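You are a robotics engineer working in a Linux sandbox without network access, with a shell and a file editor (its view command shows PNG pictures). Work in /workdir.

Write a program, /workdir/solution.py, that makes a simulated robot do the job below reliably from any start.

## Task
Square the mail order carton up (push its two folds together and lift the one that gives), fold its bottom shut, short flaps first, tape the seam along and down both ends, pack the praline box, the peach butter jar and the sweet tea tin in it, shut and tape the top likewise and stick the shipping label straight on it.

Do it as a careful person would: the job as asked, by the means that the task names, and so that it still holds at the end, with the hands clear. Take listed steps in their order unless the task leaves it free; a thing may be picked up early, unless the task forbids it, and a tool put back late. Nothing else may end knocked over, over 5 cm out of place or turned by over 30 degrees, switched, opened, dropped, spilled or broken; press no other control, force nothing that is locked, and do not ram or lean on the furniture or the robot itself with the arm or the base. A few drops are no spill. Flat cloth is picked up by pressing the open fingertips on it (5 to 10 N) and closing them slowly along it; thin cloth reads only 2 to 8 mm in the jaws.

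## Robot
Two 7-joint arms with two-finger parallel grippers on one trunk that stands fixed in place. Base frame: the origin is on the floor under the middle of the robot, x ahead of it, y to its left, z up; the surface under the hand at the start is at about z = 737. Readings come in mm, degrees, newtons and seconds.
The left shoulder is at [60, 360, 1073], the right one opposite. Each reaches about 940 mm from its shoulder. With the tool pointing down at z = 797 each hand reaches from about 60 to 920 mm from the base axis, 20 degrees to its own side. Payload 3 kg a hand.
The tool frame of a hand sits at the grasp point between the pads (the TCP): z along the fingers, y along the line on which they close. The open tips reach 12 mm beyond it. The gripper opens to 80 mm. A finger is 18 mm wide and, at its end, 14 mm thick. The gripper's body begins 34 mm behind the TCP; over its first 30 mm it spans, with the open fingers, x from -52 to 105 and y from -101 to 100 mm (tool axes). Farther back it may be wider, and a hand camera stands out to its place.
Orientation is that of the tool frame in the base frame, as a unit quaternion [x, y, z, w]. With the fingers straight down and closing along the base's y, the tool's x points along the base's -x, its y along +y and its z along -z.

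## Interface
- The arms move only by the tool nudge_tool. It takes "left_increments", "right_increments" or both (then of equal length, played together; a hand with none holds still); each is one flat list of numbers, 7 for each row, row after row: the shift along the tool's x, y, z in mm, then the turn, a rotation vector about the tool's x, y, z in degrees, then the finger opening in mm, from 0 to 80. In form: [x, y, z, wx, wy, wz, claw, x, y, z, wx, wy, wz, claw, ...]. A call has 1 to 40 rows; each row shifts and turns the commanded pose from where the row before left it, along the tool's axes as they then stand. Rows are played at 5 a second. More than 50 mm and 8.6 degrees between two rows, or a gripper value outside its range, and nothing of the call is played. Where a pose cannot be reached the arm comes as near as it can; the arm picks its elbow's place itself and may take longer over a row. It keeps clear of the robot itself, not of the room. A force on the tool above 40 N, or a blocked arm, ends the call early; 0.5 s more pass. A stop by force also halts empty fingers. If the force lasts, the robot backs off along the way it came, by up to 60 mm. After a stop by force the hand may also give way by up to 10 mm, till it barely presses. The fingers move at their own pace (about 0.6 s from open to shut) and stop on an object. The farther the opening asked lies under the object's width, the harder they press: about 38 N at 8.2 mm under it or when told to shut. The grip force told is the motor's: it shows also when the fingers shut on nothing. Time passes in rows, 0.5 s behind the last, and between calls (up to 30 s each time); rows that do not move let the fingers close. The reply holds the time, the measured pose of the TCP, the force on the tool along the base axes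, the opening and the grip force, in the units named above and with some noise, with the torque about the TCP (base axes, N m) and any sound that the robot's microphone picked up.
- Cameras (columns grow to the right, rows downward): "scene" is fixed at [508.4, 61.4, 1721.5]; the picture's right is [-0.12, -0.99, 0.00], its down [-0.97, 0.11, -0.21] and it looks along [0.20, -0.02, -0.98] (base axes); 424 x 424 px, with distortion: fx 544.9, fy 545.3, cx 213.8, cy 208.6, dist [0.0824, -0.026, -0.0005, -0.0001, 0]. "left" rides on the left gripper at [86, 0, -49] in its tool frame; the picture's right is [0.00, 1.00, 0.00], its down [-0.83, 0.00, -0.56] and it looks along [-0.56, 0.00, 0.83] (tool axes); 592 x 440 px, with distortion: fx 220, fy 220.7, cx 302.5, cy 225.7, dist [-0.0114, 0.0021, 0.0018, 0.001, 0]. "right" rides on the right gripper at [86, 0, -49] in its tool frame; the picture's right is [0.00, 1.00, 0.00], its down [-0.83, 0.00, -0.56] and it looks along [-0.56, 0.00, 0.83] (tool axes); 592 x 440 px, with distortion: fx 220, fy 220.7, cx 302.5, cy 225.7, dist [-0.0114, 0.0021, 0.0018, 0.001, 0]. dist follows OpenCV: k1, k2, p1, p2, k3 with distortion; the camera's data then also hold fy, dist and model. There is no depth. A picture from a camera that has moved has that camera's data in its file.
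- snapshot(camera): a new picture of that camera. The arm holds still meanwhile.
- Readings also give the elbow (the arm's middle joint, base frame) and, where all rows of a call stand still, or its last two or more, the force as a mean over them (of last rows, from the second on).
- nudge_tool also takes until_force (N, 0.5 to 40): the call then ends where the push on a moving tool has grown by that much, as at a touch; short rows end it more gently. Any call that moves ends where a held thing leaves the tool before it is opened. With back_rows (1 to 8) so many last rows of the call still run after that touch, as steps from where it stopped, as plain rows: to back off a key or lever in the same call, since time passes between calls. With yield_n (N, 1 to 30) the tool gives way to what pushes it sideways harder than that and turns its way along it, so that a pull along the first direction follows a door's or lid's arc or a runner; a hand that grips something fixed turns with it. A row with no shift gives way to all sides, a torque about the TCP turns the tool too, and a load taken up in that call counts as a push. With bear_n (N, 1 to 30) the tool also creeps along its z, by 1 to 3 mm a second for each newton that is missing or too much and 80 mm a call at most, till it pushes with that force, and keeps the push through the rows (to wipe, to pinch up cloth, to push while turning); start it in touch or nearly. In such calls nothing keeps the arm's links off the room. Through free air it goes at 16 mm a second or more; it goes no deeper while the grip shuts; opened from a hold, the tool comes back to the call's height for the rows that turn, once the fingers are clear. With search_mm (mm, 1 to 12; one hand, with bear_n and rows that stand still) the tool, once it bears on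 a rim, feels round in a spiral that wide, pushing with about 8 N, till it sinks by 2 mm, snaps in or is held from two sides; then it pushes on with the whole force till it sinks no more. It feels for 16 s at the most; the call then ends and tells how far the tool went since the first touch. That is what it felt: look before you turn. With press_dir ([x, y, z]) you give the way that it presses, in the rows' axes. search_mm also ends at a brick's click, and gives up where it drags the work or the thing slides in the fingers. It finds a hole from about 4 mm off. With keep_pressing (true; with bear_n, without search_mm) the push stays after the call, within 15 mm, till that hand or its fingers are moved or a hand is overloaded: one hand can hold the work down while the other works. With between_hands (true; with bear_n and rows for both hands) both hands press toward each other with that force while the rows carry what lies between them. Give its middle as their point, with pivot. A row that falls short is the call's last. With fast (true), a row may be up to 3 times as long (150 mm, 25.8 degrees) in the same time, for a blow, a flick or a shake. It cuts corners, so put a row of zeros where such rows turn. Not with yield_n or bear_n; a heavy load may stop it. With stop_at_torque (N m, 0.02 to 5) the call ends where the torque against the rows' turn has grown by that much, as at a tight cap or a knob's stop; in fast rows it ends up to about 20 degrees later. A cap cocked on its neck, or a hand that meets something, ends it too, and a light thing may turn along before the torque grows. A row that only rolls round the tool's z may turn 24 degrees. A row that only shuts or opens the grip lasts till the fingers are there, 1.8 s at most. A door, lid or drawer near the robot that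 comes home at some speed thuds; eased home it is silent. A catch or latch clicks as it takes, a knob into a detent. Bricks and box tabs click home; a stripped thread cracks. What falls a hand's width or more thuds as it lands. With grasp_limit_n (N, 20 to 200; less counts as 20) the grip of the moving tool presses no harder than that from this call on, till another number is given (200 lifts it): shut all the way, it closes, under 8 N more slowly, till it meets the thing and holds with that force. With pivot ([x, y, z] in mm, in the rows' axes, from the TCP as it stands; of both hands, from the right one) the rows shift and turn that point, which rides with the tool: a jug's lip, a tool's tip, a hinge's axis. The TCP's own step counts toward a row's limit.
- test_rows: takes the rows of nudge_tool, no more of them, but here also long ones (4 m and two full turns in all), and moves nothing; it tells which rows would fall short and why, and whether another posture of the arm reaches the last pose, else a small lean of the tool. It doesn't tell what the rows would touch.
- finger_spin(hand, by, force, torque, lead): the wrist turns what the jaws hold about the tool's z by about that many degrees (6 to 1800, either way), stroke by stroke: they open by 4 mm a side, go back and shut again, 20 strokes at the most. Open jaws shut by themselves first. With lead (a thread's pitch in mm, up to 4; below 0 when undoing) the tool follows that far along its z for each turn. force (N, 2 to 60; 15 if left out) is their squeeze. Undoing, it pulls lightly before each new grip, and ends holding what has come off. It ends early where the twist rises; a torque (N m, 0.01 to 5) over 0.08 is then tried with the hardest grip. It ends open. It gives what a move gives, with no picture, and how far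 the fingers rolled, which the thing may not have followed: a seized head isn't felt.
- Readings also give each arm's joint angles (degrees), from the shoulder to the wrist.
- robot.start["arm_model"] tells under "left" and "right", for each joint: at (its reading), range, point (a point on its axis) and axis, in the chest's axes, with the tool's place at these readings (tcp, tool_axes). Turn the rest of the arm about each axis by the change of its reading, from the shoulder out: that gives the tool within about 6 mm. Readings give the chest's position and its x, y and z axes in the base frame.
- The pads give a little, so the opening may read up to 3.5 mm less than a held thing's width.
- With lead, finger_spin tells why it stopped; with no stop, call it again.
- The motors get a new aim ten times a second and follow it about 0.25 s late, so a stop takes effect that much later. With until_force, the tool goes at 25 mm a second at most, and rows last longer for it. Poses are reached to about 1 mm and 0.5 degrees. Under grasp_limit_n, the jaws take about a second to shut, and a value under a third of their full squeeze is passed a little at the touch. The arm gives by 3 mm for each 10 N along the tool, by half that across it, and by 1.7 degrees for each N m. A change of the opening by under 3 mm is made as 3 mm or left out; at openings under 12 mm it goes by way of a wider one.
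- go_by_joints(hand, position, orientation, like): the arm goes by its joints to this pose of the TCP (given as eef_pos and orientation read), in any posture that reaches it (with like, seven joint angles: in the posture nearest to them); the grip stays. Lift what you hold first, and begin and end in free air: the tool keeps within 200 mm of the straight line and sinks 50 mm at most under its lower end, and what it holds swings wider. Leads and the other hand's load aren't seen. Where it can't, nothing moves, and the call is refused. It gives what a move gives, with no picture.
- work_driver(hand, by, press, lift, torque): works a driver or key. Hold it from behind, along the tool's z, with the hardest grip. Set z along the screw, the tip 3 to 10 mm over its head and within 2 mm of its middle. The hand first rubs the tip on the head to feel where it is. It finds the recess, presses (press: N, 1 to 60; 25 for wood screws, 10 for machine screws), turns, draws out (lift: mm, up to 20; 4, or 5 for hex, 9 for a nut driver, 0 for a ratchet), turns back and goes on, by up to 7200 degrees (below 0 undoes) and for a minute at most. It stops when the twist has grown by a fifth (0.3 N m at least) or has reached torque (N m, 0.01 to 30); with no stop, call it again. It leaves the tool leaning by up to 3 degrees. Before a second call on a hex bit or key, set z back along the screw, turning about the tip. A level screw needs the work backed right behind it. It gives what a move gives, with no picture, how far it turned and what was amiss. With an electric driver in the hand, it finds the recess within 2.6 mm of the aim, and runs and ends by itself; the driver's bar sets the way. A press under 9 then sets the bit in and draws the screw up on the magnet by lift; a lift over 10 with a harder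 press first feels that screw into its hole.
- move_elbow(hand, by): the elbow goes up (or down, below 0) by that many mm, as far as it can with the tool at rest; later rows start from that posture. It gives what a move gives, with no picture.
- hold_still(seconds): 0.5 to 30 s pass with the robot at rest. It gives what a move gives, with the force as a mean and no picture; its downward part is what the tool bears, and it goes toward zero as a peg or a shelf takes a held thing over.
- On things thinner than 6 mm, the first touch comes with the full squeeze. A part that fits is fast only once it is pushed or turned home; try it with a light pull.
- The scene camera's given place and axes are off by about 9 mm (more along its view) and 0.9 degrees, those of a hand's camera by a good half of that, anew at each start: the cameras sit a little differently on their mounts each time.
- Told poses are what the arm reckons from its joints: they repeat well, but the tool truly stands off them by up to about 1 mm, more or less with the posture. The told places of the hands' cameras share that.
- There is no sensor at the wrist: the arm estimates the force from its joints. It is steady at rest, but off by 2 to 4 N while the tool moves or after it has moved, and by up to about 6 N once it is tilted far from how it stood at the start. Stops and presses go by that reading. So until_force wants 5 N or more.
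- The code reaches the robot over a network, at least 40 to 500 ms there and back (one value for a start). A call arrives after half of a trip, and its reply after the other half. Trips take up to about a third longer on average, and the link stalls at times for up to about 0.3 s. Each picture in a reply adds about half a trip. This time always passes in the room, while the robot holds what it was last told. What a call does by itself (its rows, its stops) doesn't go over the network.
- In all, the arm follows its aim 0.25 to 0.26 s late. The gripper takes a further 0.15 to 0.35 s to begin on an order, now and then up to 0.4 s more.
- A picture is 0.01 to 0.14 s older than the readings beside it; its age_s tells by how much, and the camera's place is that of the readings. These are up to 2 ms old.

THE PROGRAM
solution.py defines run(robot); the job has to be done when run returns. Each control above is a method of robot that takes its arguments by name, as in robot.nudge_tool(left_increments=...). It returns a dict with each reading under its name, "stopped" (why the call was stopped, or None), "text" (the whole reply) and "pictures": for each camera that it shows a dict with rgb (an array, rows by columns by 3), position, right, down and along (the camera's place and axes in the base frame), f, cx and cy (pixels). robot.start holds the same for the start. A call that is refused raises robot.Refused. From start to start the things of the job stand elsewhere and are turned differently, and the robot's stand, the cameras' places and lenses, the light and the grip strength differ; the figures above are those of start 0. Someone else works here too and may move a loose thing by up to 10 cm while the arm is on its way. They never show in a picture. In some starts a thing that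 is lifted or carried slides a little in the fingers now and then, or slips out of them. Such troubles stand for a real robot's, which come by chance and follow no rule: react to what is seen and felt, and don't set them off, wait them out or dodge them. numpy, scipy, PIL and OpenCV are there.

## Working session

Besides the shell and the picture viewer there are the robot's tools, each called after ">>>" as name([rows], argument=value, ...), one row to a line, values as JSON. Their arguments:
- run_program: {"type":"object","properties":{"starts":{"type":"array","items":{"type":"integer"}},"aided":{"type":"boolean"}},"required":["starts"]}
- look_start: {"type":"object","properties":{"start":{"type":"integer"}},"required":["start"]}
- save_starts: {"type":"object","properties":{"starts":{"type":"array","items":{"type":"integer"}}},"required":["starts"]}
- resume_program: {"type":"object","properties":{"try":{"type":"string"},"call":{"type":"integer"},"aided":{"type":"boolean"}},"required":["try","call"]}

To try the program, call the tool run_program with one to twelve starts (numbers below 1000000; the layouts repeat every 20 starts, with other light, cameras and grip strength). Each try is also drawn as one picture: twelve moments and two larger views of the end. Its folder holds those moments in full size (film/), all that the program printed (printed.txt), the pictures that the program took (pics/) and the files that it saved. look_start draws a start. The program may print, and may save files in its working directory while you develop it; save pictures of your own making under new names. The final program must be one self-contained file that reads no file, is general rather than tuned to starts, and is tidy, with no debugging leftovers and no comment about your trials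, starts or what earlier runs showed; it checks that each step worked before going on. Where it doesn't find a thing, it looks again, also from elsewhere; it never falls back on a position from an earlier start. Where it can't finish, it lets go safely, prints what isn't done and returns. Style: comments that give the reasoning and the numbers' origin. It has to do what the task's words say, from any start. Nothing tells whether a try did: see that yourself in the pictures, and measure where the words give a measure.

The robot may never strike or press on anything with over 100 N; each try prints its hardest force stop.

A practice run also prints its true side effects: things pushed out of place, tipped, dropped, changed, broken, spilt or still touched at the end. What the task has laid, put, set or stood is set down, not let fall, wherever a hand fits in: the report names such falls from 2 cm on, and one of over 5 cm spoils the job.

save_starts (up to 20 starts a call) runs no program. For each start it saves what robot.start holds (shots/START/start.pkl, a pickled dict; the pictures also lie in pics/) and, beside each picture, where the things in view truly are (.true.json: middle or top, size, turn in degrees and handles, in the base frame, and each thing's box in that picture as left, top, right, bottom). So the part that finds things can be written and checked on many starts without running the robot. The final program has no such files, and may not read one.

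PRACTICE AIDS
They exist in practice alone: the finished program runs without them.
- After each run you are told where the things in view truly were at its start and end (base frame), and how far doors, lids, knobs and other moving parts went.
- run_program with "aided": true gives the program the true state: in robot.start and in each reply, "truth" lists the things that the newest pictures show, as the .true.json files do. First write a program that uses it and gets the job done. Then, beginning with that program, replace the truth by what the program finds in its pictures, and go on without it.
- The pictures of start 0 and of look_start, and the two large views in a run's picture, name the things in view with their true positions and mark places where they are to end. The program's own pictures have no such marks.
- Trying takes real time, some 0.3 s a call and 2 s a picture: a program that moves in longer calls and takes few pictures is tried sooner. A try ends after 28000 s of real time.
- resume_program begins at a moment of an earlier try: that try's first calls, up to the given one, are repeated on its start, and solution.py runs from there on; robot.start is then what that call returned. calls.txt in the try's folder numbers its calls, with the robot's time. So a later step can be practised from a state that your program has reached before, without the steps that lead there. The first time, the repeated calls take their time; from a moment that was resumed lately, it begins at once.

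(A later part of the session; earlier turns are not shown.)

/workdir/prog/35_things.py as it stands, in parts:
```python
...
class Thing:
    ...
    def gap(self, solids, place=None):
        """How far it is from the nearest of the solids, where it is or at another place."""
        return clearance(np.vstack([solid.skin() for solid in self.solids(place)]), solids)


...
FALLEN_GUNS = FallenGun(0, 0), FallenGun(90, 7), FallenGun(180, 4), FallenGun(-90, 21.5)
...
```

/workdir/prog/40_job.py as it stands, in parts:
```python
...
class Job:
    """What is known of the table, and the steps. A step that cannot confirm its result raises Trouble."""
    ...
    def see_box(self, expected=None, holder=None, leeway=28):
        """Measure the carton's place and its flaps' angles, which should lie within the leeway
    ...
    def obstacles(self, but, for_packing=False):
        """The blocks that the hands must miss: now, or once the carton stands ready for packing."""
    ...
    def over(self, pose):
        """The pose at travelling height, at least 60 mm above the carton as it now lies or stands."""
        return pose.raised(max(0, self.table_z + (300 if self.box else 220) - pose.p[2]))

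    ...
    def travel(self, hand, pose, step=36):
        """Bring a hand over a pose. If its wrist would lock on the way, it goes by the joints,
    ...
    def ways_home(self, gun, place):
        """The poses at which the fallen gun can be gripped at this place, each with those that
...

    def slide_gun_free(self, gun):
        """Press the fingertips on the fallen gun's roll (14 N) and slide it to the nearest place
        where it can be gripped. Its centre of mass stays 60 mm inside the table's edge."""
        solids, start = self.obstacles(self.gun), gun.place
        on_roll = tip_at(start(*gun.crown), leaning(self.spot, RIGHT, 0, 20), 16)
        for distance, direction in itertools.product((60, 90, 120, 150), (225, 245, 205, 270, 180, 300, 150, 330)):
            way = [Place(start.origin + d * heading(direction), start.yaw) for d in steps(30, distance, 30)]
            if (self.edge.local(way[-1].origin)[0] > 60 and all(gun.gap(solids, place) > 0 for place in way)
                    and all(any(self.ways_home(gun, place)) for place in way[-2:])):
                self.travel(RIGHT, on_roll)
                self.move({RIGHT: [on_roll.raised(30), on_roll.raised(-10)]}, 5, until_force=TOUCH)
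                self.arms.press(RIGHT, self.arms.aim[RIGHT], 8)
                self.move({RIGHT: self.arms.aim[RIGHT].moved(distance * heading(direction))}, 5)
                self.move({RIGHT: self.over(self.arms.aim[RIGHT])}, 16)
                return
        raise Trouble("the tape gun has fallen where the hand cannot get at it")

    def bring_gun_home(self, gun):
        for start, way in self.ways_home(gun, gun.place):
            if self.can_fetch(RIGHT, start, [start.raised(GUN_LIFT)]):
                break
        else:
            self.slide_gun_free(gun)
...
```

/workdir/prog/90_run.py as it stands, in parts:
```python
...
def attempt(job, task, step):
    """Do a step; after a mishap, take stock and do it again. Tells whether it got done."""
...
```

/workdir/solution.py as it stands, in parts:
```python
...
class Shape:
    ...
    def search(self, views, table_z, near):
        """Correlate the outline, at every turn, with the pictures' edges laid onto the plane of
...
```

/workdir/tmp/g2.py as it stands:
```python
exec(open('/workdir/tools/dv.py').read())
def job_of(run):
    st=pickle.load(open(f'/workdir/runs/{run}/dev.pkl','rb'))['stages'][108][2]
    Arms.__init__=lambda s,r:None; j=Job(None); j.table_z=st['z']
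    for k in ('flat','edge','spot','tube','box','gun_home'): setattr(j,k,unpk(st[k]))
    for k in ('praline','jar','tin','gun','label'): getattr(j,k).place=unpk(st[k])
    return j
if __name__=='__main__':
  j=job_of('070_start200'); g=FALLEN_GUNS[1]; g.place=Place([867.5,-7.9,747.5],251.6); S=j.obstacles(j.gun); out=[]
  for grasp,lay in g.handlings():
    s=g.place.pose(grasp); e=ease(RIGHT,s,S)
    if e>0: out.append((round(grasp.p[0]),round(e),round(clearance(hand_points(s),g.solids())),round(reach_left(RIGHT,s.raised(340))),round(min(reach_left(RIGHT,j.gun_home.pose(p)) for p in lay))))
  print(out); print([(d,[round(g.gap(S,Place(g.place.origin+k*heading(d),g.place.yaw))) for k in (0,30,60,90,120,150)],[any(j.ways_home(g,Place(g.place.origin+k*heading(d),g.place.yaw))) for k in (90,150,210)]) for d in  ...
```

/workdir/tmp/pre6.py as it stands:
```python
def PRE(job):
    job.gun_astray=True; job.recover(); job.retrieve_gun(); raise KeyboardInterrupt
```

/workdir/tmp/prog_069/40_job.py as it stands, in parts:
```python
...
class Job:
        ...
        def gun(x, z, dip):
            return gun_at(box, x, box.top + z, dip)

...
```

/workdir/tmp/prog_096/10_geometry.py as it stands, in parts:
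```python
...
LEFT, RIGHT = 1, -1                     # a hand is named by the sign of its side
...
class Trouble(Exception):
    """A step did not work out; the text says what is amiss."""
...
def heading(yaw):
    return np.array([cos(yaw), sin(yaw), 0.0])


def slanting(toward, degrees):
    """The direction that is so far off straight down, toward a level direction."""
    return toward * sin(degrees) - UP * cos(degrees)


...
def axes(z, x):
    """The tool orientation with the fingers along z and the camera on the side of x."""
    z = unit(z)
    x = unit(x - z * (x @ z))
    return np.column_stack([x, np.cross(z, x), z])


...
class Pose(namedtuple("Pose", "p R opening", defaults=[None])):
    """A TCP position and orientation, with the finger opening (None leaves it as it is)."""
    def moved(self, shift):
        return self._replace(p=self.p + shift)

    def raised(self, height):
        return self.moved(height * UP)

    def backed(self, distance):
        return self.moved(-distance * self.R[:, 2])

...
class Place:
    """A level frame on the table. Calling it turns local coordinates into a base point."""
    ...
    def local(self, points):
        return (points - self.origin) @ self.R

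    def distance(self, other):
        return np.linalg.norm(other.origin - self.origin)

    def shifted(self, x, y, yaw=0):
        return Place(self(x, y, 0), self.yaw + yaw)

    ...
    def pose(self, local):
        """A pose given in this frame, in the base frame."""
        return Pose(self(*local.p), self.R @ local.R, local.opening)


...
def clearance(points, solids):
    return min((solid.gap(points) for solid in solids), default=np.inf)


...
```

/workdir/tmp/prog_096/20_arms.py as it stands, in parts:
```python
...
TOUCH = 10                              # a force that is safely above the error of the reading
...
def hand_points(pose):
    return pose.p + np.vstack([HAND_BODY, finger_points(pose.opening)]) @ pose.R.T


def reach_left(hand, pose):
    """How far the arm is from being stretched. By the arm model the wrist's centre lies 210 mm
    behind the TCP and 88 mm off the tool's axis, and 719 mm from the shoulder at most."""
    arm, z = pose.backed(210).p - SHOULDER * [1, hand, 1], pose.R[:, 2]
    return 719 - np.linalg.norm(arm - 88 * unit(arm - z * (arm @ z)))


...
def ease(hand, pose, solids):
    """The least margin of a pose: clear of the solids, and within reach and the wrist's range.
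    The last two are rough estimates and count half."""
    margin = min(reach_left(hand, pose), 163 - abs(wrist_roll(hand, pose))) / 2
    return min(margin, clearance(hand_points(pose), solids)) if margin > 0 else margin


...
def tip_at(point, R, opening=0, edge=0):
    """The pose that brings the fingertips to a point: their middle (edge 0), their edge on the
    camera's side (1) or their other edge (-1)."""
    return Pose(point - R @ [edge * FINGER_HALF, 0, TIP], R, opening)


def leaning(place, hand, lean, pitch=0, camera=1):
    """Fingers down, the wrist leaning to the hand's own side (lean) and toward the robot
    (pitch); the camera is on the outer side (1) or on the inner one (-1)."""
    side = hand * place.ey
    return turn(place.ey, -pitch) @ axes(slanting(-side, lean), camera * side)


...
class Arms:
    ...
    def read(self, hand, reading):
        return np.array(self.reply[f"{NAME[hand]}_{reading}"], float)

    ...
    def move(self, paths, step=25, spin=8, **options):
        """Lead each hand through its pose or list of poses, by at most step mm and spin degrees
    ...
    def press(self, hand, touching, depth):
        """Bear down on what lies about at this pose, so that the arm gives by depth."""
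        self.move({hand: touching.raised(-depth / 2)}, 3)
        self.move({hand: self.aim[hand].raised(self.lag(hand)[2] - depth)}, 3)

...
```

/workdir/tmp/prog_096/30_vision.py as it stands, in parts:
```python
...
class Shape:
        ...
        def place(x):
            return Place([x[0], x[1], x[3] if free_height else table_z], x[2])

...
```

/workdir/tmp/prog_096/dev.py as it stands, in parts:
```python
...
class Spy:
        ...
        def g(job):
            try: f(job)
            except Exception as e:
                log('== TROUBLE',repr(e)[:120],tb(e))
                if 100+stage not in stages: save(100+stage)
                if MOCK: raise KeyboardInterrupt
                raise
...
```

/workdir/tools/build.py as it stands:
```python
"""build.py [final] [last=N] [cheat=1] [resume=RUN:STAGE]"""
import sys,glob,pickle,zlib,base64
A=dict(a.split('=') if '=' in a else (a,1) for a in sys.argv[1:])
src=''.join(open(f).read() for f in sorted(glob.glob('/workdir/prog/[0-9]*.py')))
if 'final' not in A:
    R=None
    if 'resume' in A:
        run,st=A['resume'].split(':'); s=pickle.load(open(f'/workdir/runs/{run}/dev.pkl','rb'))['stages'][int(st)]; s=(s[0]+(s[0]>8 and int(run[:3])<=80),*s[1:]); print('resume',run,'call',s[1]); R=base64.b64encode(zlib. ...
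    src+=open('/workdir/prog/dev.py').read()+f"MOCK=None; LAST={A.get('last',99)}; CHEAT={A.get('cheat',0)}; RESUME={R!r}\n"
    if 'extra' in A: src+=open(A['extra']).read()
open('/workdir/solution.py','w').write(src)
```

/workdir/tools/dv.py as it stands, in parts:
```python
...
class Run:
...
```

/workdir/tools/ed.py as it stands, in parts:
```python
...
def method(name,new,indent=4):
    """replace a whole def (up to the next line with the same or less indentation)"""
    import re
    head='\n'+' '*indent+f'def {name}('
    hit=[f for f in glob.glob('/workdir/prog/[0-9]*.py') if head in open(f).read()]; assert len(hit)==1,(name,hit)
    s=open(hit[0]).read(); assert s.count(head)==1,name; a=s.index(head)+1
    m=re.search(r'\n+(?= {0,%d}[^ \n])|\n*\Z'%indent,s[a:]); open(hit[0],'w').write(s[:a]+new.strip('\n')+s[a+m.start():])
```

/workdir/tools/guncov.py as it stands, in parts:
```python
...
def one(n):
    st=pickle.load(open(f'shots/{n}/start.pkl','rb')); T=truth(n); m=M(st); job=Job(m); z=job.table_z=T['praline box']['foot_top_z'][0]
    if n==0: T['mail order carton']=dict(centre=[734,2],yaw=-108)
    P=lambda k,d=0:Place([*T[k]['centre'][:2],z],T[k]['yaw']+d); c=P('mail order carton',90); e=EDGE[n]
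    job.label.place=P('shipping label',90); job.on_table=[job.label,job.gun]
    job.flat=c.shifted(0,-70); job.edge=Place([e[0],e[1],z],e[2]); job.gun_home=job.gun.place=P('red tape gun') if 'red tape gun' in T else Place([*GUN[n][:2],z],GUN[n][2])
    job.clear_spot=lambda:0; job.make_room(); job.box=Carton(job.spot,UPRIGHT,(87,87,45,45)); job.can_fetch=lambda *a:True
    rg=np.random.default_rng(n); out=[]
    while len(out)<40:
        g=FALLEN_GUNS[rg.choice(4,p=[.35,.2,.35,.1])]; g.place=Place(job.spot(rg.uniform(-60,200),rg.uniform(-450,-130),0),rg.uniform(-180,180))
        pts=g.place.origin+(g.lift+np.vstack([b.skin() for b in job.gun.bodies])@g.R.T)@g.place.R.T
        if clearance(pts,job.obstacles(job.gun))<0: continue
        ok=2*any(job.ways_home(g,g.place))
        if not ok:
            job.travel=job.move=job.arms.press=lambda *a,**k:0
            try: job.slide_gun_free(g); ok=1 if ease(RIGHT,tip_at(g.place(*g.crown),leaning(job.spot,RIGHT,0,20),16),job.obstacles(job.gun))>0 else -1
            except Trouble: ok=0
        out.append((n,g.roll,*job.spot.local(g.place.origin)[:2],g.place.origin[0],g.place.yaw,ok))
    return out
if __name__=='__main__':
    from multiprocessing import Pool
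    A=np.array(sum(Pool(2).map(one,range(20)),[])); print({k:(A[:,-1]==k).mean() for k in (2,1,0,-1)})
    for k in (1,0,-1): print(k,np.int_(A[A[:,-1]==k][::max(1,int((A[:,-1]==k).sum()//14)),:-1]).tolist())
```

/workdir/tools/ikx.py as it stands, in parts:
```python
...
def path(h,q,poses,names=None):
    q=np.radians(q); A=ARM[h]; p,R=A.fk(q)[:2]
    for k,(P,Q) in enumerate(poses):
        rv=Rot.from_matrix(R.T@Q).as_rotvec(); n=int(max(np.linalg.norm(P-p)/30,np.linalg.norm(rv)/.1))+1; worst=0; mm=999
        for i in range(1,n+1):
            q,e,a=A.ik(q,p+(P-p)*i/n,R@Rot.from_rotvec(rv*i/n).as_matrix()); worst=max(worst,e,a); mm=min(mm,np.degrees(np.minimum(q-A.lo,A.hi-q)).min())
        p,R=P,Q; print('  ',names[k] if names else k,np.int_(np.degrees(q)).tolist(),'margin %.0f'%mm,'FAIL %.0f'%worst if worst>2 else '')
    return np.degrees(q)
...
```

```bash
cd /workdir && for d in runs/07[4678]_*; do echo $d; grep -E "==|left the tool|close_on.* w(2|3)[0-9] " $d/log.txt | sed -E 's/ l\[[^w]*w80//' | cut -c1-120 | head -6; done; grep -E "==|left the tool" runs/080_start211/log.txt | cut -c1-100 | head -30; grep -E "FIT shape \[11" runs/102_start211/log.txt; export OMP_NUM_THREADS=1; python - <<'E'
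import sys; sys.path.insert(0,'tools')
from dv import *
r=Run('102_start211')
for n,w,name,h in r.hist:
    if n in(317,318,319):
        R=Rotation.from_quat(h['right_orientation']).as_matrix(); g=FALLEN_GUNS[3]; pl=Place([806.9,-163.5,744.5],22.1)
        print(n,pl.local(np.array(h['right_eef_pos'])),np.round(pl.R.T@R[:,2],2).tolist(),np.round(pl.R.T@R[:,0],2).tolist(),h['right_grip_width'],h['right_grip_force'],h.get('heard'))
E
```

```text
runs/074_start200
== STAGE 8 tape call 204
== FAILED KeyboardInterrupt() ['PRE:2360']
runs/076_start211
== STAGE 8 tape call 236
== FAILED Trouble('the tape gun cannot be found') ['PRE:2359', 'retrieve_gun:1856', 'seek:1144']
runs/077_start211
== STAGE 8 tape call 250
== FAILED Trouble('the tape gun cannot be found') ['PRE:2359', 'retrieve_gun:1856', 'seek:1144']
runs/078_start211
== STAGE 8 tape call 250
== FAILED Trouble('the tape gun cannot be found') ['PRE:2359', 'retrieve_gun:1856', 'seek:1144']
== STAGE 8 practise call 187
== DROPPED dip 35 yaw 11 {'centre': [783.0, -375.0, 773.0], 'yaw': 21.0, 'tilt': 0}
== RETRIEVED True {'centre': [783.0, -375.0, 773.0], 'yaw': 21.0, 'tilt': 0} home [763.5, -376.4, 74
== DROPPED dip 30 yaw 11 {'centre': [765.0, -479.0, 895.0], 'yaw': -14.0, 'tilt': 111}
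== BRING 0 [857.1, -389.0, 744.7] -11.9
== RETRIEVED True {'centre': [761.0, -376.0, 773.0], 'yaw': 7.0, 'tilt': 0} home [763.5, -376.4, 744
== DROPPED dip 47 yaw -17 {'centre': [634.0, -436.0, 771.0], 'yaw': -27.0, 'tilt': 176}
== BRING 180 [631.7, -436.4, 744.7] -27.0
== RETRIEVED True {'centre': [769.0, -375.0, 773.0], 'yaw': 7.0, 'tilt': 0} home [763.5, -376.4, 744
#345  nu t751 l[0,0,0]F[0,0,0]w80 r[0,0,-107]F[0,-2,0]w0 w90 b[87 ? 48 49] t[0 ? 0 1] in[658,-10,910
== TROUBLE Trouble('it has slipped out of the right hand') ['practise:2365', 'move:330', 'call:297']
== TROUBLE Trouble('stopped in row 34 (right hand): the arm was blocked (forearm on something outsid
== DROPPED dip 45 yaw -7 {'centre': [835.0, -346.0, 789.0], 'yaw': -7.0, 'tilt': 90}
== BRING 90 [838.5, -317.9, 744.7] -6.9
== BRING 0 [755.3, -405.4, 744.7] 17.0
== RETRIEVED True {'centre': [761.0, -376.0, 773.0], 'yaw': 7.0, 'tilt': 0} home [763.5, -376.4, 744
#533  nu t1102 l[-1,1,1]F[1,2,0]w80 r[1,1,-112]F[-1,-1,-2]w0 w90 b[87 ? 48 49] t[0 -0 0 1] in[658,-1
== TROUBLE Trouble('it has slipped out of the right hand') ['practise:2365', 'move:330', 'call:297']
== DROPPED dip 35 yaw 14 {'centre': [773.0, -537.0, 885.0], 'yaw': -15.0, 'tilt': 112}
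== BRING 0 [824.5, -510.6, 744.7] 2.6
== RETRIEVED True {'centre': [761.0, -377.0, 773.0], 'yaw': 7.0, 'tilt': 0} home [763.5, -376.4, 744
== DROPPED dip 35 yaw 3 {'centre': [742.0, -513.0, 893.0], 'yaw': -3.0, 'tilt': 109}
== BRING 0 [768.4, -475.6, 744.7] 31.2
== RETRIEVED True {'centre': [764.0, -376.0, 773.0], 'yaw': 8.0, 'tilt': 0} home [763.5, -376.4, 744
== DROPPED dip 35 yaw -8 {'centre': [728.0, -501.0, 893.0], 'yaw': -13.0, 'tilt': 109}
== BRING 0 [794.1, -489.7, 744.7] 36.5
== RETRIEVED True {'centre': [763.0, -376.0, 773.0], 'yaw': 7.0, 'tilt': 0} home [763.5, -376.4, 744
== DROPPED dip 35 yaw 12 {'centre': [751.0, -452.0, 793.0], 'yaw': -37.0, 'tilt': 90}
== BRING -90 [733.3, -475.6, 744.7] -37.6
== FAIL Trouble('the tape gun cannot be gripped')
  FIT shape [11, 12, 13] [794.6, -111.9, 744.5] 25.8 s0.20  3.7s
  FIT shape [11, 12, 13] [786.5, -110.1, 744.5] 22.2 s0.36  3.9s
  FIT shape [11, 12, 13] [791.0, -136.4, 744.5] 31.6 s0.18  3.8s
  FIT shape [11, 12, 13] [806.9, -163.5, 744.5] 22.1 s0.53  3.6s
317 [-120.2   29.    24.9] [0.26, 0.19, -0.95] [-0.97, 0.05, -0.25] 54.0 0.1 None
318 [-120.5   28.4   26.9] [0.26, 0.2, -0.94] [-0.96, 0.05, -0.26] 36.7 17.2 None
319 [-120.7   31.   344.7] [0.26, 0.2, -0.95] [-0.96, 0.05, -0.26] 29.3 0.1 None
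```

View /workdir/runs/102_start211/film.png

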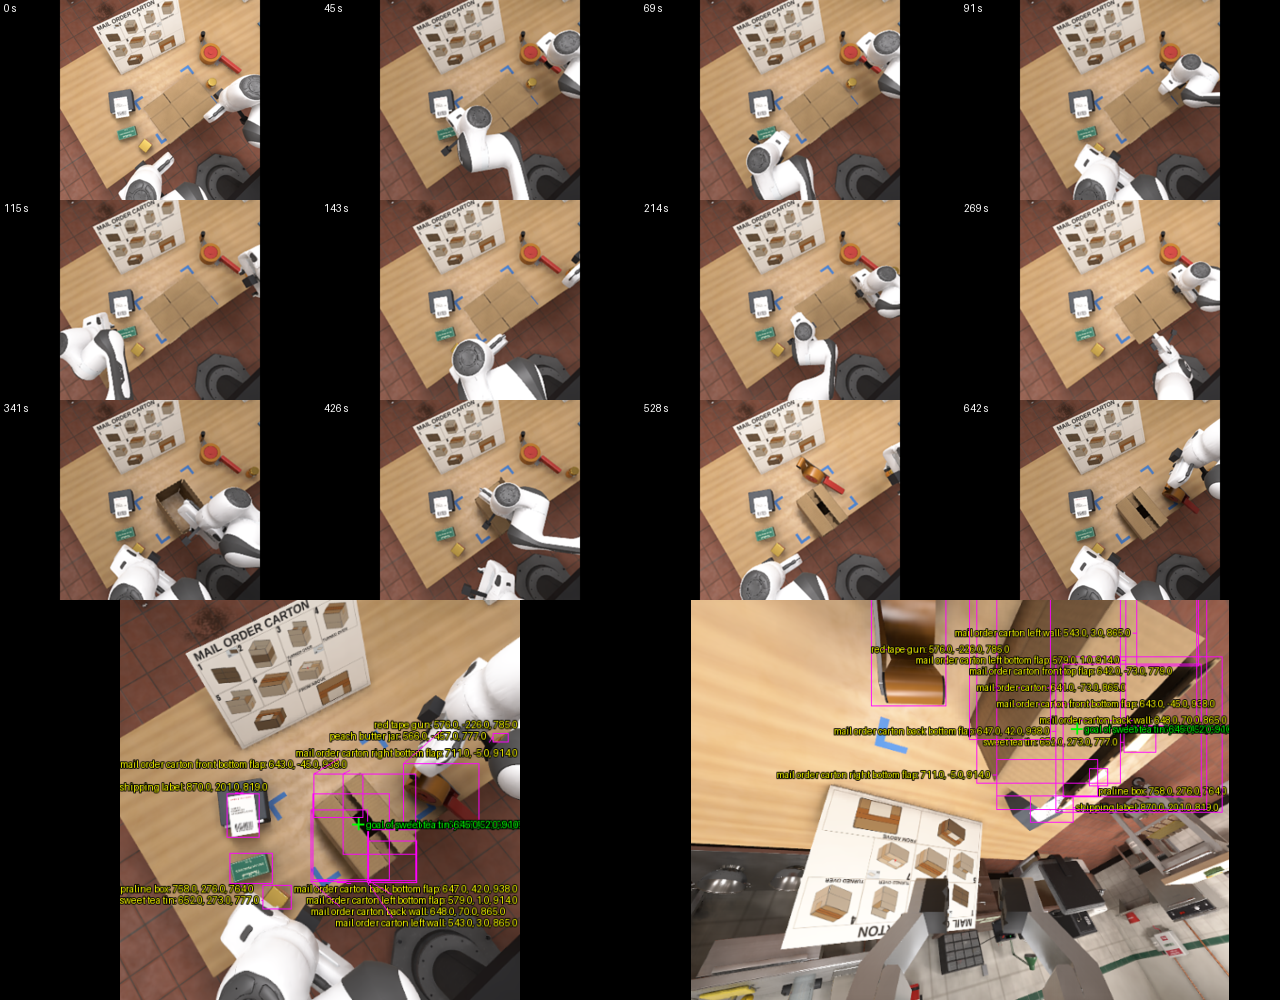

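```bash
cd /workdir && export OMP_NUM_THREADS=1 && python - <<'E'
import sys; sys.path.insert(0,'tools'); from ed import *
method('slide_gun_free','''    def slide_gun_free(self, gun):
        """Press the fingertips on the fallen gun's roll (14 N) and slide it toward the front of its
        own place, where there is room and reach: to where it can be gripped, or else part of the way."""
        def free(place):        # with its centre of mass well inside the table's edge
            return self.edge.local(place.origin)[0] > 70 and gun.gap(solids, place) > 5

        solids, start, front = self.obstacles(self.gun), gun.place, self.gun_home.shifted(-120, 0)
        places = []
        for direction in map(heading, range(150, 331, 20)):
            way = (Place(start.origin + distance * direction, start.yaw) for distance in range(40, 281, 40))
            places += itertools.takewhile(free, way)
        if not places:
            raise Trouble("the tape gun has fallen where the hand cannot get at it")
        goal = min(places, key=lambda place: (not any(self.ways_home(gun, place)), place.distance(front)))
        on_roll = tip_at(start(*gun.crown), leaning(self.spot, RIGHT, 0, 20), 16)
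        self.travel(RIGHT, on_roll.backed(220))
        self.move({RIGHT: on_roll.raised(30)}, 10)
        self.move({RIGHT: on_roll.raised(-10)}, 5, until_force=TOUCH)
        self.arms.press(RIGHT, self.arms.aim[RIGHT], 8)
        self.move({RIGHT: self.arms.aim[RIGHT].moved(goal.origin - start.origin)}, 5)
        self.move({RIGHT: self.over(self.arms.aim[RIGHT])}, 16)
''')
s=open('tools/guncov.py').read()
s=s.replace("job.travel=job.move=job.arms.press=lambda *a,**k:0","mv=[]; job.travel=job.arms.press=lambda *a,**k:0; job.move=lambda p,*a,**k:mv.append(p[RIGHT].p-job.arms.aim[RIGHT].p); p0=g.place")
s=s.replace("            except Trouble: ok=0\n        out","            except Trouble: ok=0\n            if ok==1 and not any(job.ways_home(g,Place(p0.origin+mv[-2],p0.yaw))): ok=3\n        out").replace("(2,1,0,-1)","(2,1,3,0,-1)").replace("for k in (1,0,-1)","for k in (3,0,-1)")
open('tools/guncov.py','w').write(s)
E
time python tools/guncov.py | cut -c1-400; python tools/build.py resume=070_start200:108 extra=tmp/pre6.py
```

```text
{2: np.float64(0.8175), 1: np.float64(0.17875), 3: np.float64(0.00125), 0: np.float64(0.0025), -1: np.float64(0.0)}
3 [[5, 90, 193, -162, 828, 123]]
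0 [[14, 180, -59, -153, 575, -47], [15, 180, -21, -219, 657, -55]]
-1 []
resume 070_start200 call 204
real	2m8.619s
user	3m51.043s
sys	0m0.185s
```

>>> resume_program(try="070_start200", call=204)

```text
start 200: the program ran to its end; ended at 522 s after 79 calls; force stops 1, the hardest at 45 N; side effects: mo carton front bottom is still touched; picture: runs/103_start200/film.png
truly, at the start (base frame, mm): praline box middle [664.0, 274.0, 767.0], turned -36.0 degrees; mail order carton inside top [691.0, 16.0, 821.0], turned -108.0 degrees; peach butter jar middle [596.0, -358.0, 780.0], turned -73.0 degrees; sweet tea tin middle [669.0, 162.0, 781.0], turned 84.0 degrees; shipping label middle [783.0, 249.0, 822.0], turned -105.0 degrees; mail order carton back bottom flap middle [609.0, -105.0, 758.0], turned to 0.0 degrees (shut 90.0, open 0.0); mail order carton right bottom flap middle [604.0, -135.0, 751.0], turned to -0.0 degrees (shut 90.0, open 0.0); mail order carton back wall middle [691.0, -131.0, 758.0], turned to 178.0 degrees (shut 90.0, open 0.0); mail order carton front bottom flap middle [651.0, 28.0, 749.0], turned to 0.0 degrees (shut 90.0, open 0.0); mail order carton left bottom flap middle [664.0, 56.0, 755.0], turned to 0.0 degrees (shut 90.0, open 0.0); mail order carton back top flap middle [774.0, -157.0, 758.0], turned to 0.0 degrees (shut 90.0, open 0.0); mail order carton left wall middle [743.0, 31.0, 755.0], turned to 2.0 degrees (shut 90.0, open 0.0); mail order carton front top flap middle [816.0, -24.0, 749.0], turned to 0.0 degrees (shut 90.0, open 0.0); mail order carton left top flap middle [821.0, 6.0, 755.0], turned to 0.0 degrees (shut 90.0, open 0.0); red tape gun middle [757.0, -391.0, 776.0], turned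 30.0 degrees
truly, at the end (base frame, mm): mail order carton middle [649.0, -81.0, 876.0], turned -8.0 degrees; praline box middle [663.0, 267.0, 767.0], turned -5.0 degrees; mail order carton inside top [663.0, -10.0, 921.0], turned -8.0 degrees; sweet tea tin middle [700.0, 355.0, 781.0], turned 84.0 degrees; shipping label middle [783.0, 249.0, 822.0], turned -105.0 degrees; mail order carton right wall middle [760.0, -24.0, 868.0], turned to 89.8 degrees (shut 90.0, open 0.0); mail order carton right bottom flap middle [729.0, -20.0, 918.0], turned to 89.4 degrees (shut 90.0, open 0.0); red tape gun middle [844.0, -26.0, 776.0], turned -91.0 degrees; mail order carton right top flap middle [753.0, -23.0, 786.0], turned to 0.1 degrees (shut 90.0, open 0.0); mail order carton front bottom flap middle [659.0, -46.0, 929.0], turned to 86.4 degrees (shut 90.0, open 0.0); mail order carton back bottom flap middle [672.0, 33.0, 949.0], turned to 51.8 degrees (shut 90.0, open 0.0); mail order carton back wall middle [670.0, 61.0, 876.0], turned to 90.2 degrees (shut 90.0, open 0.0); mail order carton front top flap middle [642.0, -79.0, 790.0], turned to 1.4 degrees (shut 90.0, open 0.0); carton leaflet middle [1064.0, -33.0, 880.0], turned -84.0 degrees; mail order carton left bottom flap middle [598.0, -1.0, 929.0], turned to 89.4 degrees (shut 90.0, open 0.0); mail order carton back top flap middle [663.0, 62.0, 790.0], turned to 1.5 degrees (shut 90.0, open 0.0)
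truly, parts that move: mail order carton back bottom flap turns from 90 (shut) to 0 (open) degrees: 0 at the start, 0 to 90.3 on the way, 51.8 at the end; mail order carton right bottom flap turns from 90 (shut) to 0 (open) degrees: -0 at the start, -0 to 90 on the way, 89.4 at the end; mail order carton back wall turns from 90 (shut) to 0 (open) degrees: 178 at the start, 90.2 to 178 on the way, 90.2 at the end; mail order carton front bottom flap turns from 90 (shut) to 0 (open) degrees: 0 at the start, 0 to 90.3 on the way, 86.4 at the end; mail order carton left bottom flap turns from 90 (shut) to 0 (open) degrees: 0 at the start, 0 to 90 on the way, 89.4 at the end; mail order carton back top flap turns from 90 (shut) to 0 (open) degrees: 0 at the start, 0 to 2.6 on the way, 1.5 at the end; mail order carton left wall turns from 90 (shut) to 0 (open) degrees: 2 at the start, 2 to 89.6 on the way, 89.6 at the end; mail order carton front top flap turns from 90 (shut) to 0 (open) degrees: 0 at the start, -0.1 to 1.4 on the way, 1.4 at the end
```

```bash
cd /workdir && export OMP_NUM_THREADS=1 && grep -E "==|FIT shape.* s0\.[3-9]|bring_gun|slide_gun|put_down" runs/103_start200/log.txt | sed -E 's/ l\[[^w]*w80//' | cut -c1-170 | tail -7; cat > tmp/g3.py <<'E'
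exec(open('/workdir/tmp/g2.py').read().split("if __name__")[0])
j=job_of('070_start200'); g=FALLEN_GUNS[1]; g.place=Place([867.5,-7.9,747.5],251.6); S=j.obstacles(j.gun); print(g.place(*g.crown), j.box.local(g.place(*g.crown)))
r=Run('103_start200'); print([(n,np.round(h['right_eef_pos']).tolist()) for n,w,name,h in r.hist if 'slide' in w and name=='nudge_tool'])
for nm,R in [(f'lean{l} pitch{p}',leaning(j.spot,RIGHT,l,p)) for l in (0,20,35) for p in (0,20)]+[(f'ahead{p} az{a}',axes(slanting(heading(a),p),heading(a))) for a in (0,30) for p in (10,20,30)]:
    P=tip_at(g.place(*g.crown),R,16); print(nm,round(reach_left(RIGHT,P)),round(clearance(hand_points(P),S)))
E
python tmp/g3.py
```

```text
== STAGE 8 tape call 204
  FIT shape [2, 3, 4] [663.4, 271.2, 747.5] 174.5 s0.42  1.2s
  FIT shape [8, 9, 10] [649.5, 269.2, 747.5] 175.4 s0.33  2.3s
  FIT shape [11, 12, 13] [844.2, -24.7, 747.5] 269.1 s0.53  3.0s
#283 slide_gun_free:2008 nu t522 r[-18,2,71]F[-1,1,4]w16  {'stopped': 'stopped in row 19 (right hand): the force on the tool passed its limit at 45 N (the readings are fr
== FAILED Trouble('stopped in row 19 (right hand): the force on the tool passed its limit at 45 N (the readings are from after the stop); the commanded pose is now the me
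[830.5 -33.5 860.2] [167.5  -2.5 112.6]
[(283, [831.0, -60.0, 914.0])]
lean0 pitch0 -30 -37
lean0 pitch20 32 -58
lean20 pitch0 1 -37
lean20 pitch20 56 -60
lean35 pitch0 17 -37
lean35 pitch20 64 -56
ahead10 az0 4 -6
ahead20 az0 34 -20
ahead30 az0 59 -32
ahead10 az30 7 -23
ahead20 az30 39 -33
ahead30 az30 65 -42
```

```bash
cd /workdir && export OMP_NUM_THREADS=1 && python - <<'E'
import sys; sys.path.insert(0,'tools'); from ed import *
method('slide_gun_free','''    def slide_gun_free(self, gun):
        """Press the fingertips on the fallen gun's roll (14 N) and slide it toward the front of its
        own place, where there is room and reach: to where it can be gripped, or else part of the way."""
        solids, start, front = self.obstacles(self.gun), gun.place, self.gun_home.shifted(-120, 0)

        def on_roll(place):     # pitched any further, the palm's end would touch the gun
            return tip_at(place(*gun.crown), leaning(self.spot, RIGHT, 0, 20), 16)

        def free(place):        # its centre of mass stays well inside the table's edge
            return (self.edge.local(place.origin)[0] > 70
                    and min(gun.gap(solids, place), ease(RIGHT, on_roll(place), solids)) > 5)

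        places = []
        for direction in map(heading, range(150, 331, 20)):
            way = (Place(start.origin + distance * direction, start.yaw) for distance in range(40, 281, 40))
            places += itertools.takewhile(free, way)
        if not places or ease(RIGHT, on_roll(start), solids) < 2:
            raise Trouble("the tape gun has fallen where the hand cannot get at it")
        goal = min(places, key=lambda place: (not any(self.ways_home(gun, place)), place.distance(front)))
        self.travel(RIGHT, on_roll(start).backed(100))
        self.move({RIGHT: [on_roll(start).raised(30), on_roll(start).raised(-10)]}, 5, until_force=TOUCH)
        if self.arms.pose(RIGHT).p[2] > on_roll(start).p[2] + 15:
            raise Trouble("something is in the way")
        self.arms.press(RIGHT, self.arms.aim[RIGHT], 8)
        self.move({RIGHT: self.arms.aim[RIGHT].moved(goal.origin - start.origin)}, 5)
        self.move({RIGHT: self.over(self.arms.aim[RIGHT])}, 16)
''')
s=open('tools/guncov.py').read()
s=s.replace("p0=g.place","p0=g.place; job.arms.pose=lambda h:Pose(np.zeros(3),np.eye(3))")
open('tools/guncov.py','w').write(s)
E
python tools/guncov.py | cut -c1-400; cat > tmp/pre7.py <<'E'
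def PRE(job):
    job.gun_astray=True; job.see_box(leeway=90); print(attempt(job,'x',Job.retrieve_gun)); raise KeyboardInterrupt
E
python tools/build.py resume=096_start235:116 extra=tmp/pre7.py
```

```text
resume 096_start235 call 557multiprocessing.pool.RemoteTraceback: 
"""
Traceback (most recent call last):
  File "/workdir/tools/guncov.py", line 18, in one
    try: job.slide_gun_free(g); ok=1 if ease(RIGHT,tip_at(g.place(*g.crown),leaning(job.spot,RIGHT,0,20),16),job.obstacles(job.gun))>0 else -1
         ~~~~~~~~~~~~~~~~~~^^^
  File "<string>", line 2012, in slide_gun_free
  File "/workdir/tools/guncov.py", line 17, in <lambda>
    mv=[]; job.travel=job.arms.press=lambda *a,**k:0; job.move=lambda p,*a,**k:mv.append(p[RIGHT].p-job.arms.aim[RIGHT].p); p0=g.place; job.arms.pose=lambda h:Pose(np.zeros(3),np.eye(3))
                                                                                         ^^^^^^^^^^
AttributeError: 'list' object has no attribute 'p'
"""

The above exception was the direct cause of the following exception:

Traceback (most recent call last):
  File "/workdir/tools/guncov.py", line 25, in <module>
    A=np.array(sum(Pool(2).map(one,range(20)),[])); print({k:(A[:,-1]==k).mean() for k in (2,1,3,0,-1)})
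                   ~~~~~~~~~~~^^^^^^^^^^^^^^^
AttributeError: 'list' object has no attribute 'p'
```

>>> resume_program(try="096_start235", call=557)

```text
start 235: the program ran to its end; ended at 1228 s after 70 calls; force stops 0; side effects: none; picture: runs/104_start235/film.png
truly, at the start (base frame, mm): mail order carton middle [741.0, 34.0, 742.0], turned -94.0 degrees; praline box middle [756.0, 222.0, 760.0], turned 118.0 degrees; mail order carton inside top [697.0, 37.0, 813.0], turned -94.0 degrees; peach butter jar middle [735.0, -243.0, 773.0], turned -81.0 degrees; sweet tea tin middle [748.0, 338.0, 773.0], turned -155.0 degrees; shipping label middle [847.0, 235.0, 815.0], turned -89.0 degrees; mail order carton right bottom flap middle [648.0, -130.0, 744.0], turned to -0.0 degrees (shut 90.0, open 0.0); mail order carton back bottom flap middle [646.0, -100.0, 751.0], turned to 0.0 degrees (shut 90.0, open 0.0); mail order carton back wall middle [732.0, -105.0, 751.0], turned to 178.0 degrees (shut 90.0, open 0.0); mail order carton back top flap middle [818.0, -111.0, 751.0], turned to 0.0 degrees (shut 90.0, open 0.0); mail order carton left bottom flap middle [661.0, 69.0, 748.0], turned to 0.0 degrees (shut 90.0, open 0.0); mail order carton front bottom flap middle [655.0, 40.0, 742.0], turned to 0.0 degrees (shut 90.0, open 0.0); red tape gun middle [909.0, -361.0, 769.0], turned 8.0 degrees; mail order carton left wall middle [743.0, 64.0, 748.0], turned to 2.0 degrees (shut 90.0, open 0.0); mail order carton front top flap middle [827.0, 29.0, 742.0], turned to 0.0 degrees (shut 90.0, open 0.0); mail order carton left top flap middle [825.0, 59.0, 748.0], turned to 0.0 degrees (shut 90.0, open 0.0)
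truly, at the end (base frame, mm): mail order carton middle [704.0, -86.0, 792.0], turned 173.0 degrees; praline box middle [737.0, -20.0, 767.0], turned 172.0 degrees; mail order carton inside top [713.0, -14.0, 748.0], turned 173.0 degrees; shipping label middle [847.0, 235.0, 815.0], turned -89.0 degrees; mail order carton front top flap middle [707.0, -62.0, 870.0], turned to 41.1 degrees (shut 90.0, open 0.0); mail order carton back top flap middle [719.0, 33.0, 870.0], turned to 42.1 degrees (shut 90.0, open 0.0); mail order carton right top flap middle [647.0, -6.0, 842.0], turned to 86.0 degrees (shut 90.0, open 0.0); mail order carton left top flap middle [779.0, -23.0, 842.0], turned to 85.9 degrees (shut 90.0, open 0.0); mail order carton back wall middle [722.0, 57.0, 792.0], turned to 90.2 degrees (shut 90.0, open 0.0); mail order carton right wall middle [612.0, -1.0, 792.0], turned to 89.8 degrees (shut 90.0, open 0.0); mail order carton front bottom flap middle [708.0, -50.0, 742.0], turned to 90.0 degrees (shut 90.0, open 0.0); label feeder middle [878.0, 235.0, 777.0], turned -89.0 degrees; red tape gun middle [913.0, -362.0, 769.0], turned 9.0 degrees
truly, parts that move: mail order carton right bottom flap turns from 90 (shut) to 0 (open) degrees: -0 at the start, -0 to -0 on the way, -0 at the end; mail order carton back bottom flap turns from 90 (shut) to 0 (open) degrees: 0 at the start, 0 to 0 on the way, 0 at the end; mail order carton back wall turns from 90 (shut) to 0 (open) degrees: 178 at the start, 90.2 to 178 on the way, 90.2 at the end; mail order carton back top flap turns from 90 (shut) to 0 (open) degrees: 0 at the start, 0 to 42.2 on the way, 42.1 at the end; mail order carton left bottom flap turns from 90 (shut) to 0 (open) degrees: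 0 at the start, 0 to 0 on the way, 0 at the end; mail order carton front bottom flap turns from 90 (shut) to 0 (open) degrees: 0 at the start, 0 to 90 on the way, 90 at the end; mail order carton left wall turns from 90 (shut) to 0 (open) degrees: 2 at the start, 2 to 89.8 on the way, 89.8 at the end; mail order carton front top flap turns from 90 (shut) to 0 (open) degrees: 0 at the start, 0 to 41.3 on the way, 41.1 at the end
True
```

```bash
cd /workdir && export OMP_NUM_THREADS=1 && sed -i 's/mv.append(p\[RIGHT\].p-job.arms.aim\[RIGHT\].p)/mv.append(getattr(p[RIGHT],"p",0)-job.arms.aim[RIGHT].p)/' tools/guncov.py && python tools/guncov.py | cut -c1-330; python tools/build.py && timeout 400 python tools/mock2.py 2>&1 | tail -8 | cut -c1-200
```

```text
{2: np.float64(0.8175), 1: np.float64(0.1775), 3: np.float64(0.00125), 0: np.float64(0.00375), -1: np.float64(0.0)}
3 [[5, 90, 193, -162, 828, 123]]
0 [[4, 0, 116, -130, 754, -4], [14, 180, -59, -153, 575, -47], [15, 180, -21, -219, 657, -55]]
-1 []
L12 spot [661, -41] t815  | HIT close_on:1407 right tape gun -4
L13 spot [668, 25] t800  | HIT close_on:1407 right tape gun -4
L14 spot [648, -51] t815  | HIT close_on:1407 right tape gun -4
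L15 spot [707, -24] t796  | HIT close_on:1407 right tape gun -4; HIT turn_over:2153 left shipping label -0
L16 spot [695, -78] t816  | HIT close_on:1407 right tape gun -4
L17 spot [626, -58] t799  | HIT close_on:1407 right tape gun -4
L18 spot [631, -34] t824  | HIT close_on:1407 right tape gun -4
L19 spot [658, -30] t786  | HIT close_on:1407 right tape gun -4
```

```bash
cd /workdir && python tools/build.py final && awk 'length>120{print FILENAME":"FNR}' solution.py; python - <<'E'
import ast,re,collections
s=open('solution.py').read(); t=ast.parse(s); c=collections.Counter(re.findall(r'\w+',s))
names=[n.name for n in ast.walk(t) if isinstance(n,(ast.FunctionDef,ast.ClassDef))]+[x.id for n in t.body if isinstance(n,ast.Assign) for tg in n.targets for x in ast.walk(tg) if isinstance(x,ast.Name)]
print('unused',[n for n in names if c[n]<2], len(s.split('\n')))
print([l for l in s.split('\n') if re.search(r'open\(|pickle|truth|debug|TODO|trial|start \d',l)])
E
diff solution.py tmp/final_096.py | grep '^<' | cut -c3- | sed -n 1,30p
```

```text
unused ['__call__'] 2374
[]
        return clearance(np.vstack([solid.skin() for solid in self.solids(place)]), solids)
        self.crown = self.lift + self.R @ [37.3, 9.1, 27] + (54 if roll % 180 else 27) * UP      # the roll's top
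        reel, _, nose = tape_gun().bodies
        super().__init__("tape gun", shape, [body.posed(self.lift, self.R) for body in (reel, handle, nose, plate)],
GUN_LIFT = 340                          # lifted so far, it clears the goods even if it hangs by its handle's end
        for _ in range(6):
    def ways_home(self, gun, place):
        """The poses at which the fallen gun can be gripped at this place, each with those that
        then lay it where it belongs."""
            start, (*way, end) = place.pose(grasp), map(self.gun_home.pose, laying)
            reach = min(reach_left(RIGHT, pose) for pose in (start.raised(GUN_LIFT), *way, self.over(end)))
            if min(reach, ease(RIGHT, start, solids + gun.solids(place))) > 2:
                # If a good stands under the palm, the handle's end is let go that much higher.
                ends = (pose for pose in map(end.raised, steps(0, 60, 4)) if ease(RIGHT, pose, solids) > 2)
                if end := next(ends, None):
                    yield start, [*way, end]

    def slide_gun_free(self, gun):
        """Press the fingertips on the fallen gun's roll (14 N) and slide it toward the front of its
        own place, where there is room and reach: to where it can be gripped, or else part of the way."""
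        solids, start, front = self.obstacles(self.gun), gun.place, self.gun_home.shifted(-120, 0)

        def on_roll(place):     # pitched any further, the palm's end would touch the gun
            return tip_at(place(*gun.crown), leaning(self.spot, RIGHT, 0, 20), 16)

        def free(place):        # its centre of mass stays well inside the table's edge
            return (self.edge.local(place.origin)[0] > 70
                    and min(gun.gap(solids, place), ease(RIGHT, on_roll(place), solids)) > 5)

        places = []
```

```bash
cd /workdir && python tools/build.py final && cp solution.py tmp/final_105.py && rm -rf tmp/prog_105 && cp -r prog tmp/prog_105 && python -c "import solution; print(len(solution.STEPS))"
```

```text
20
```

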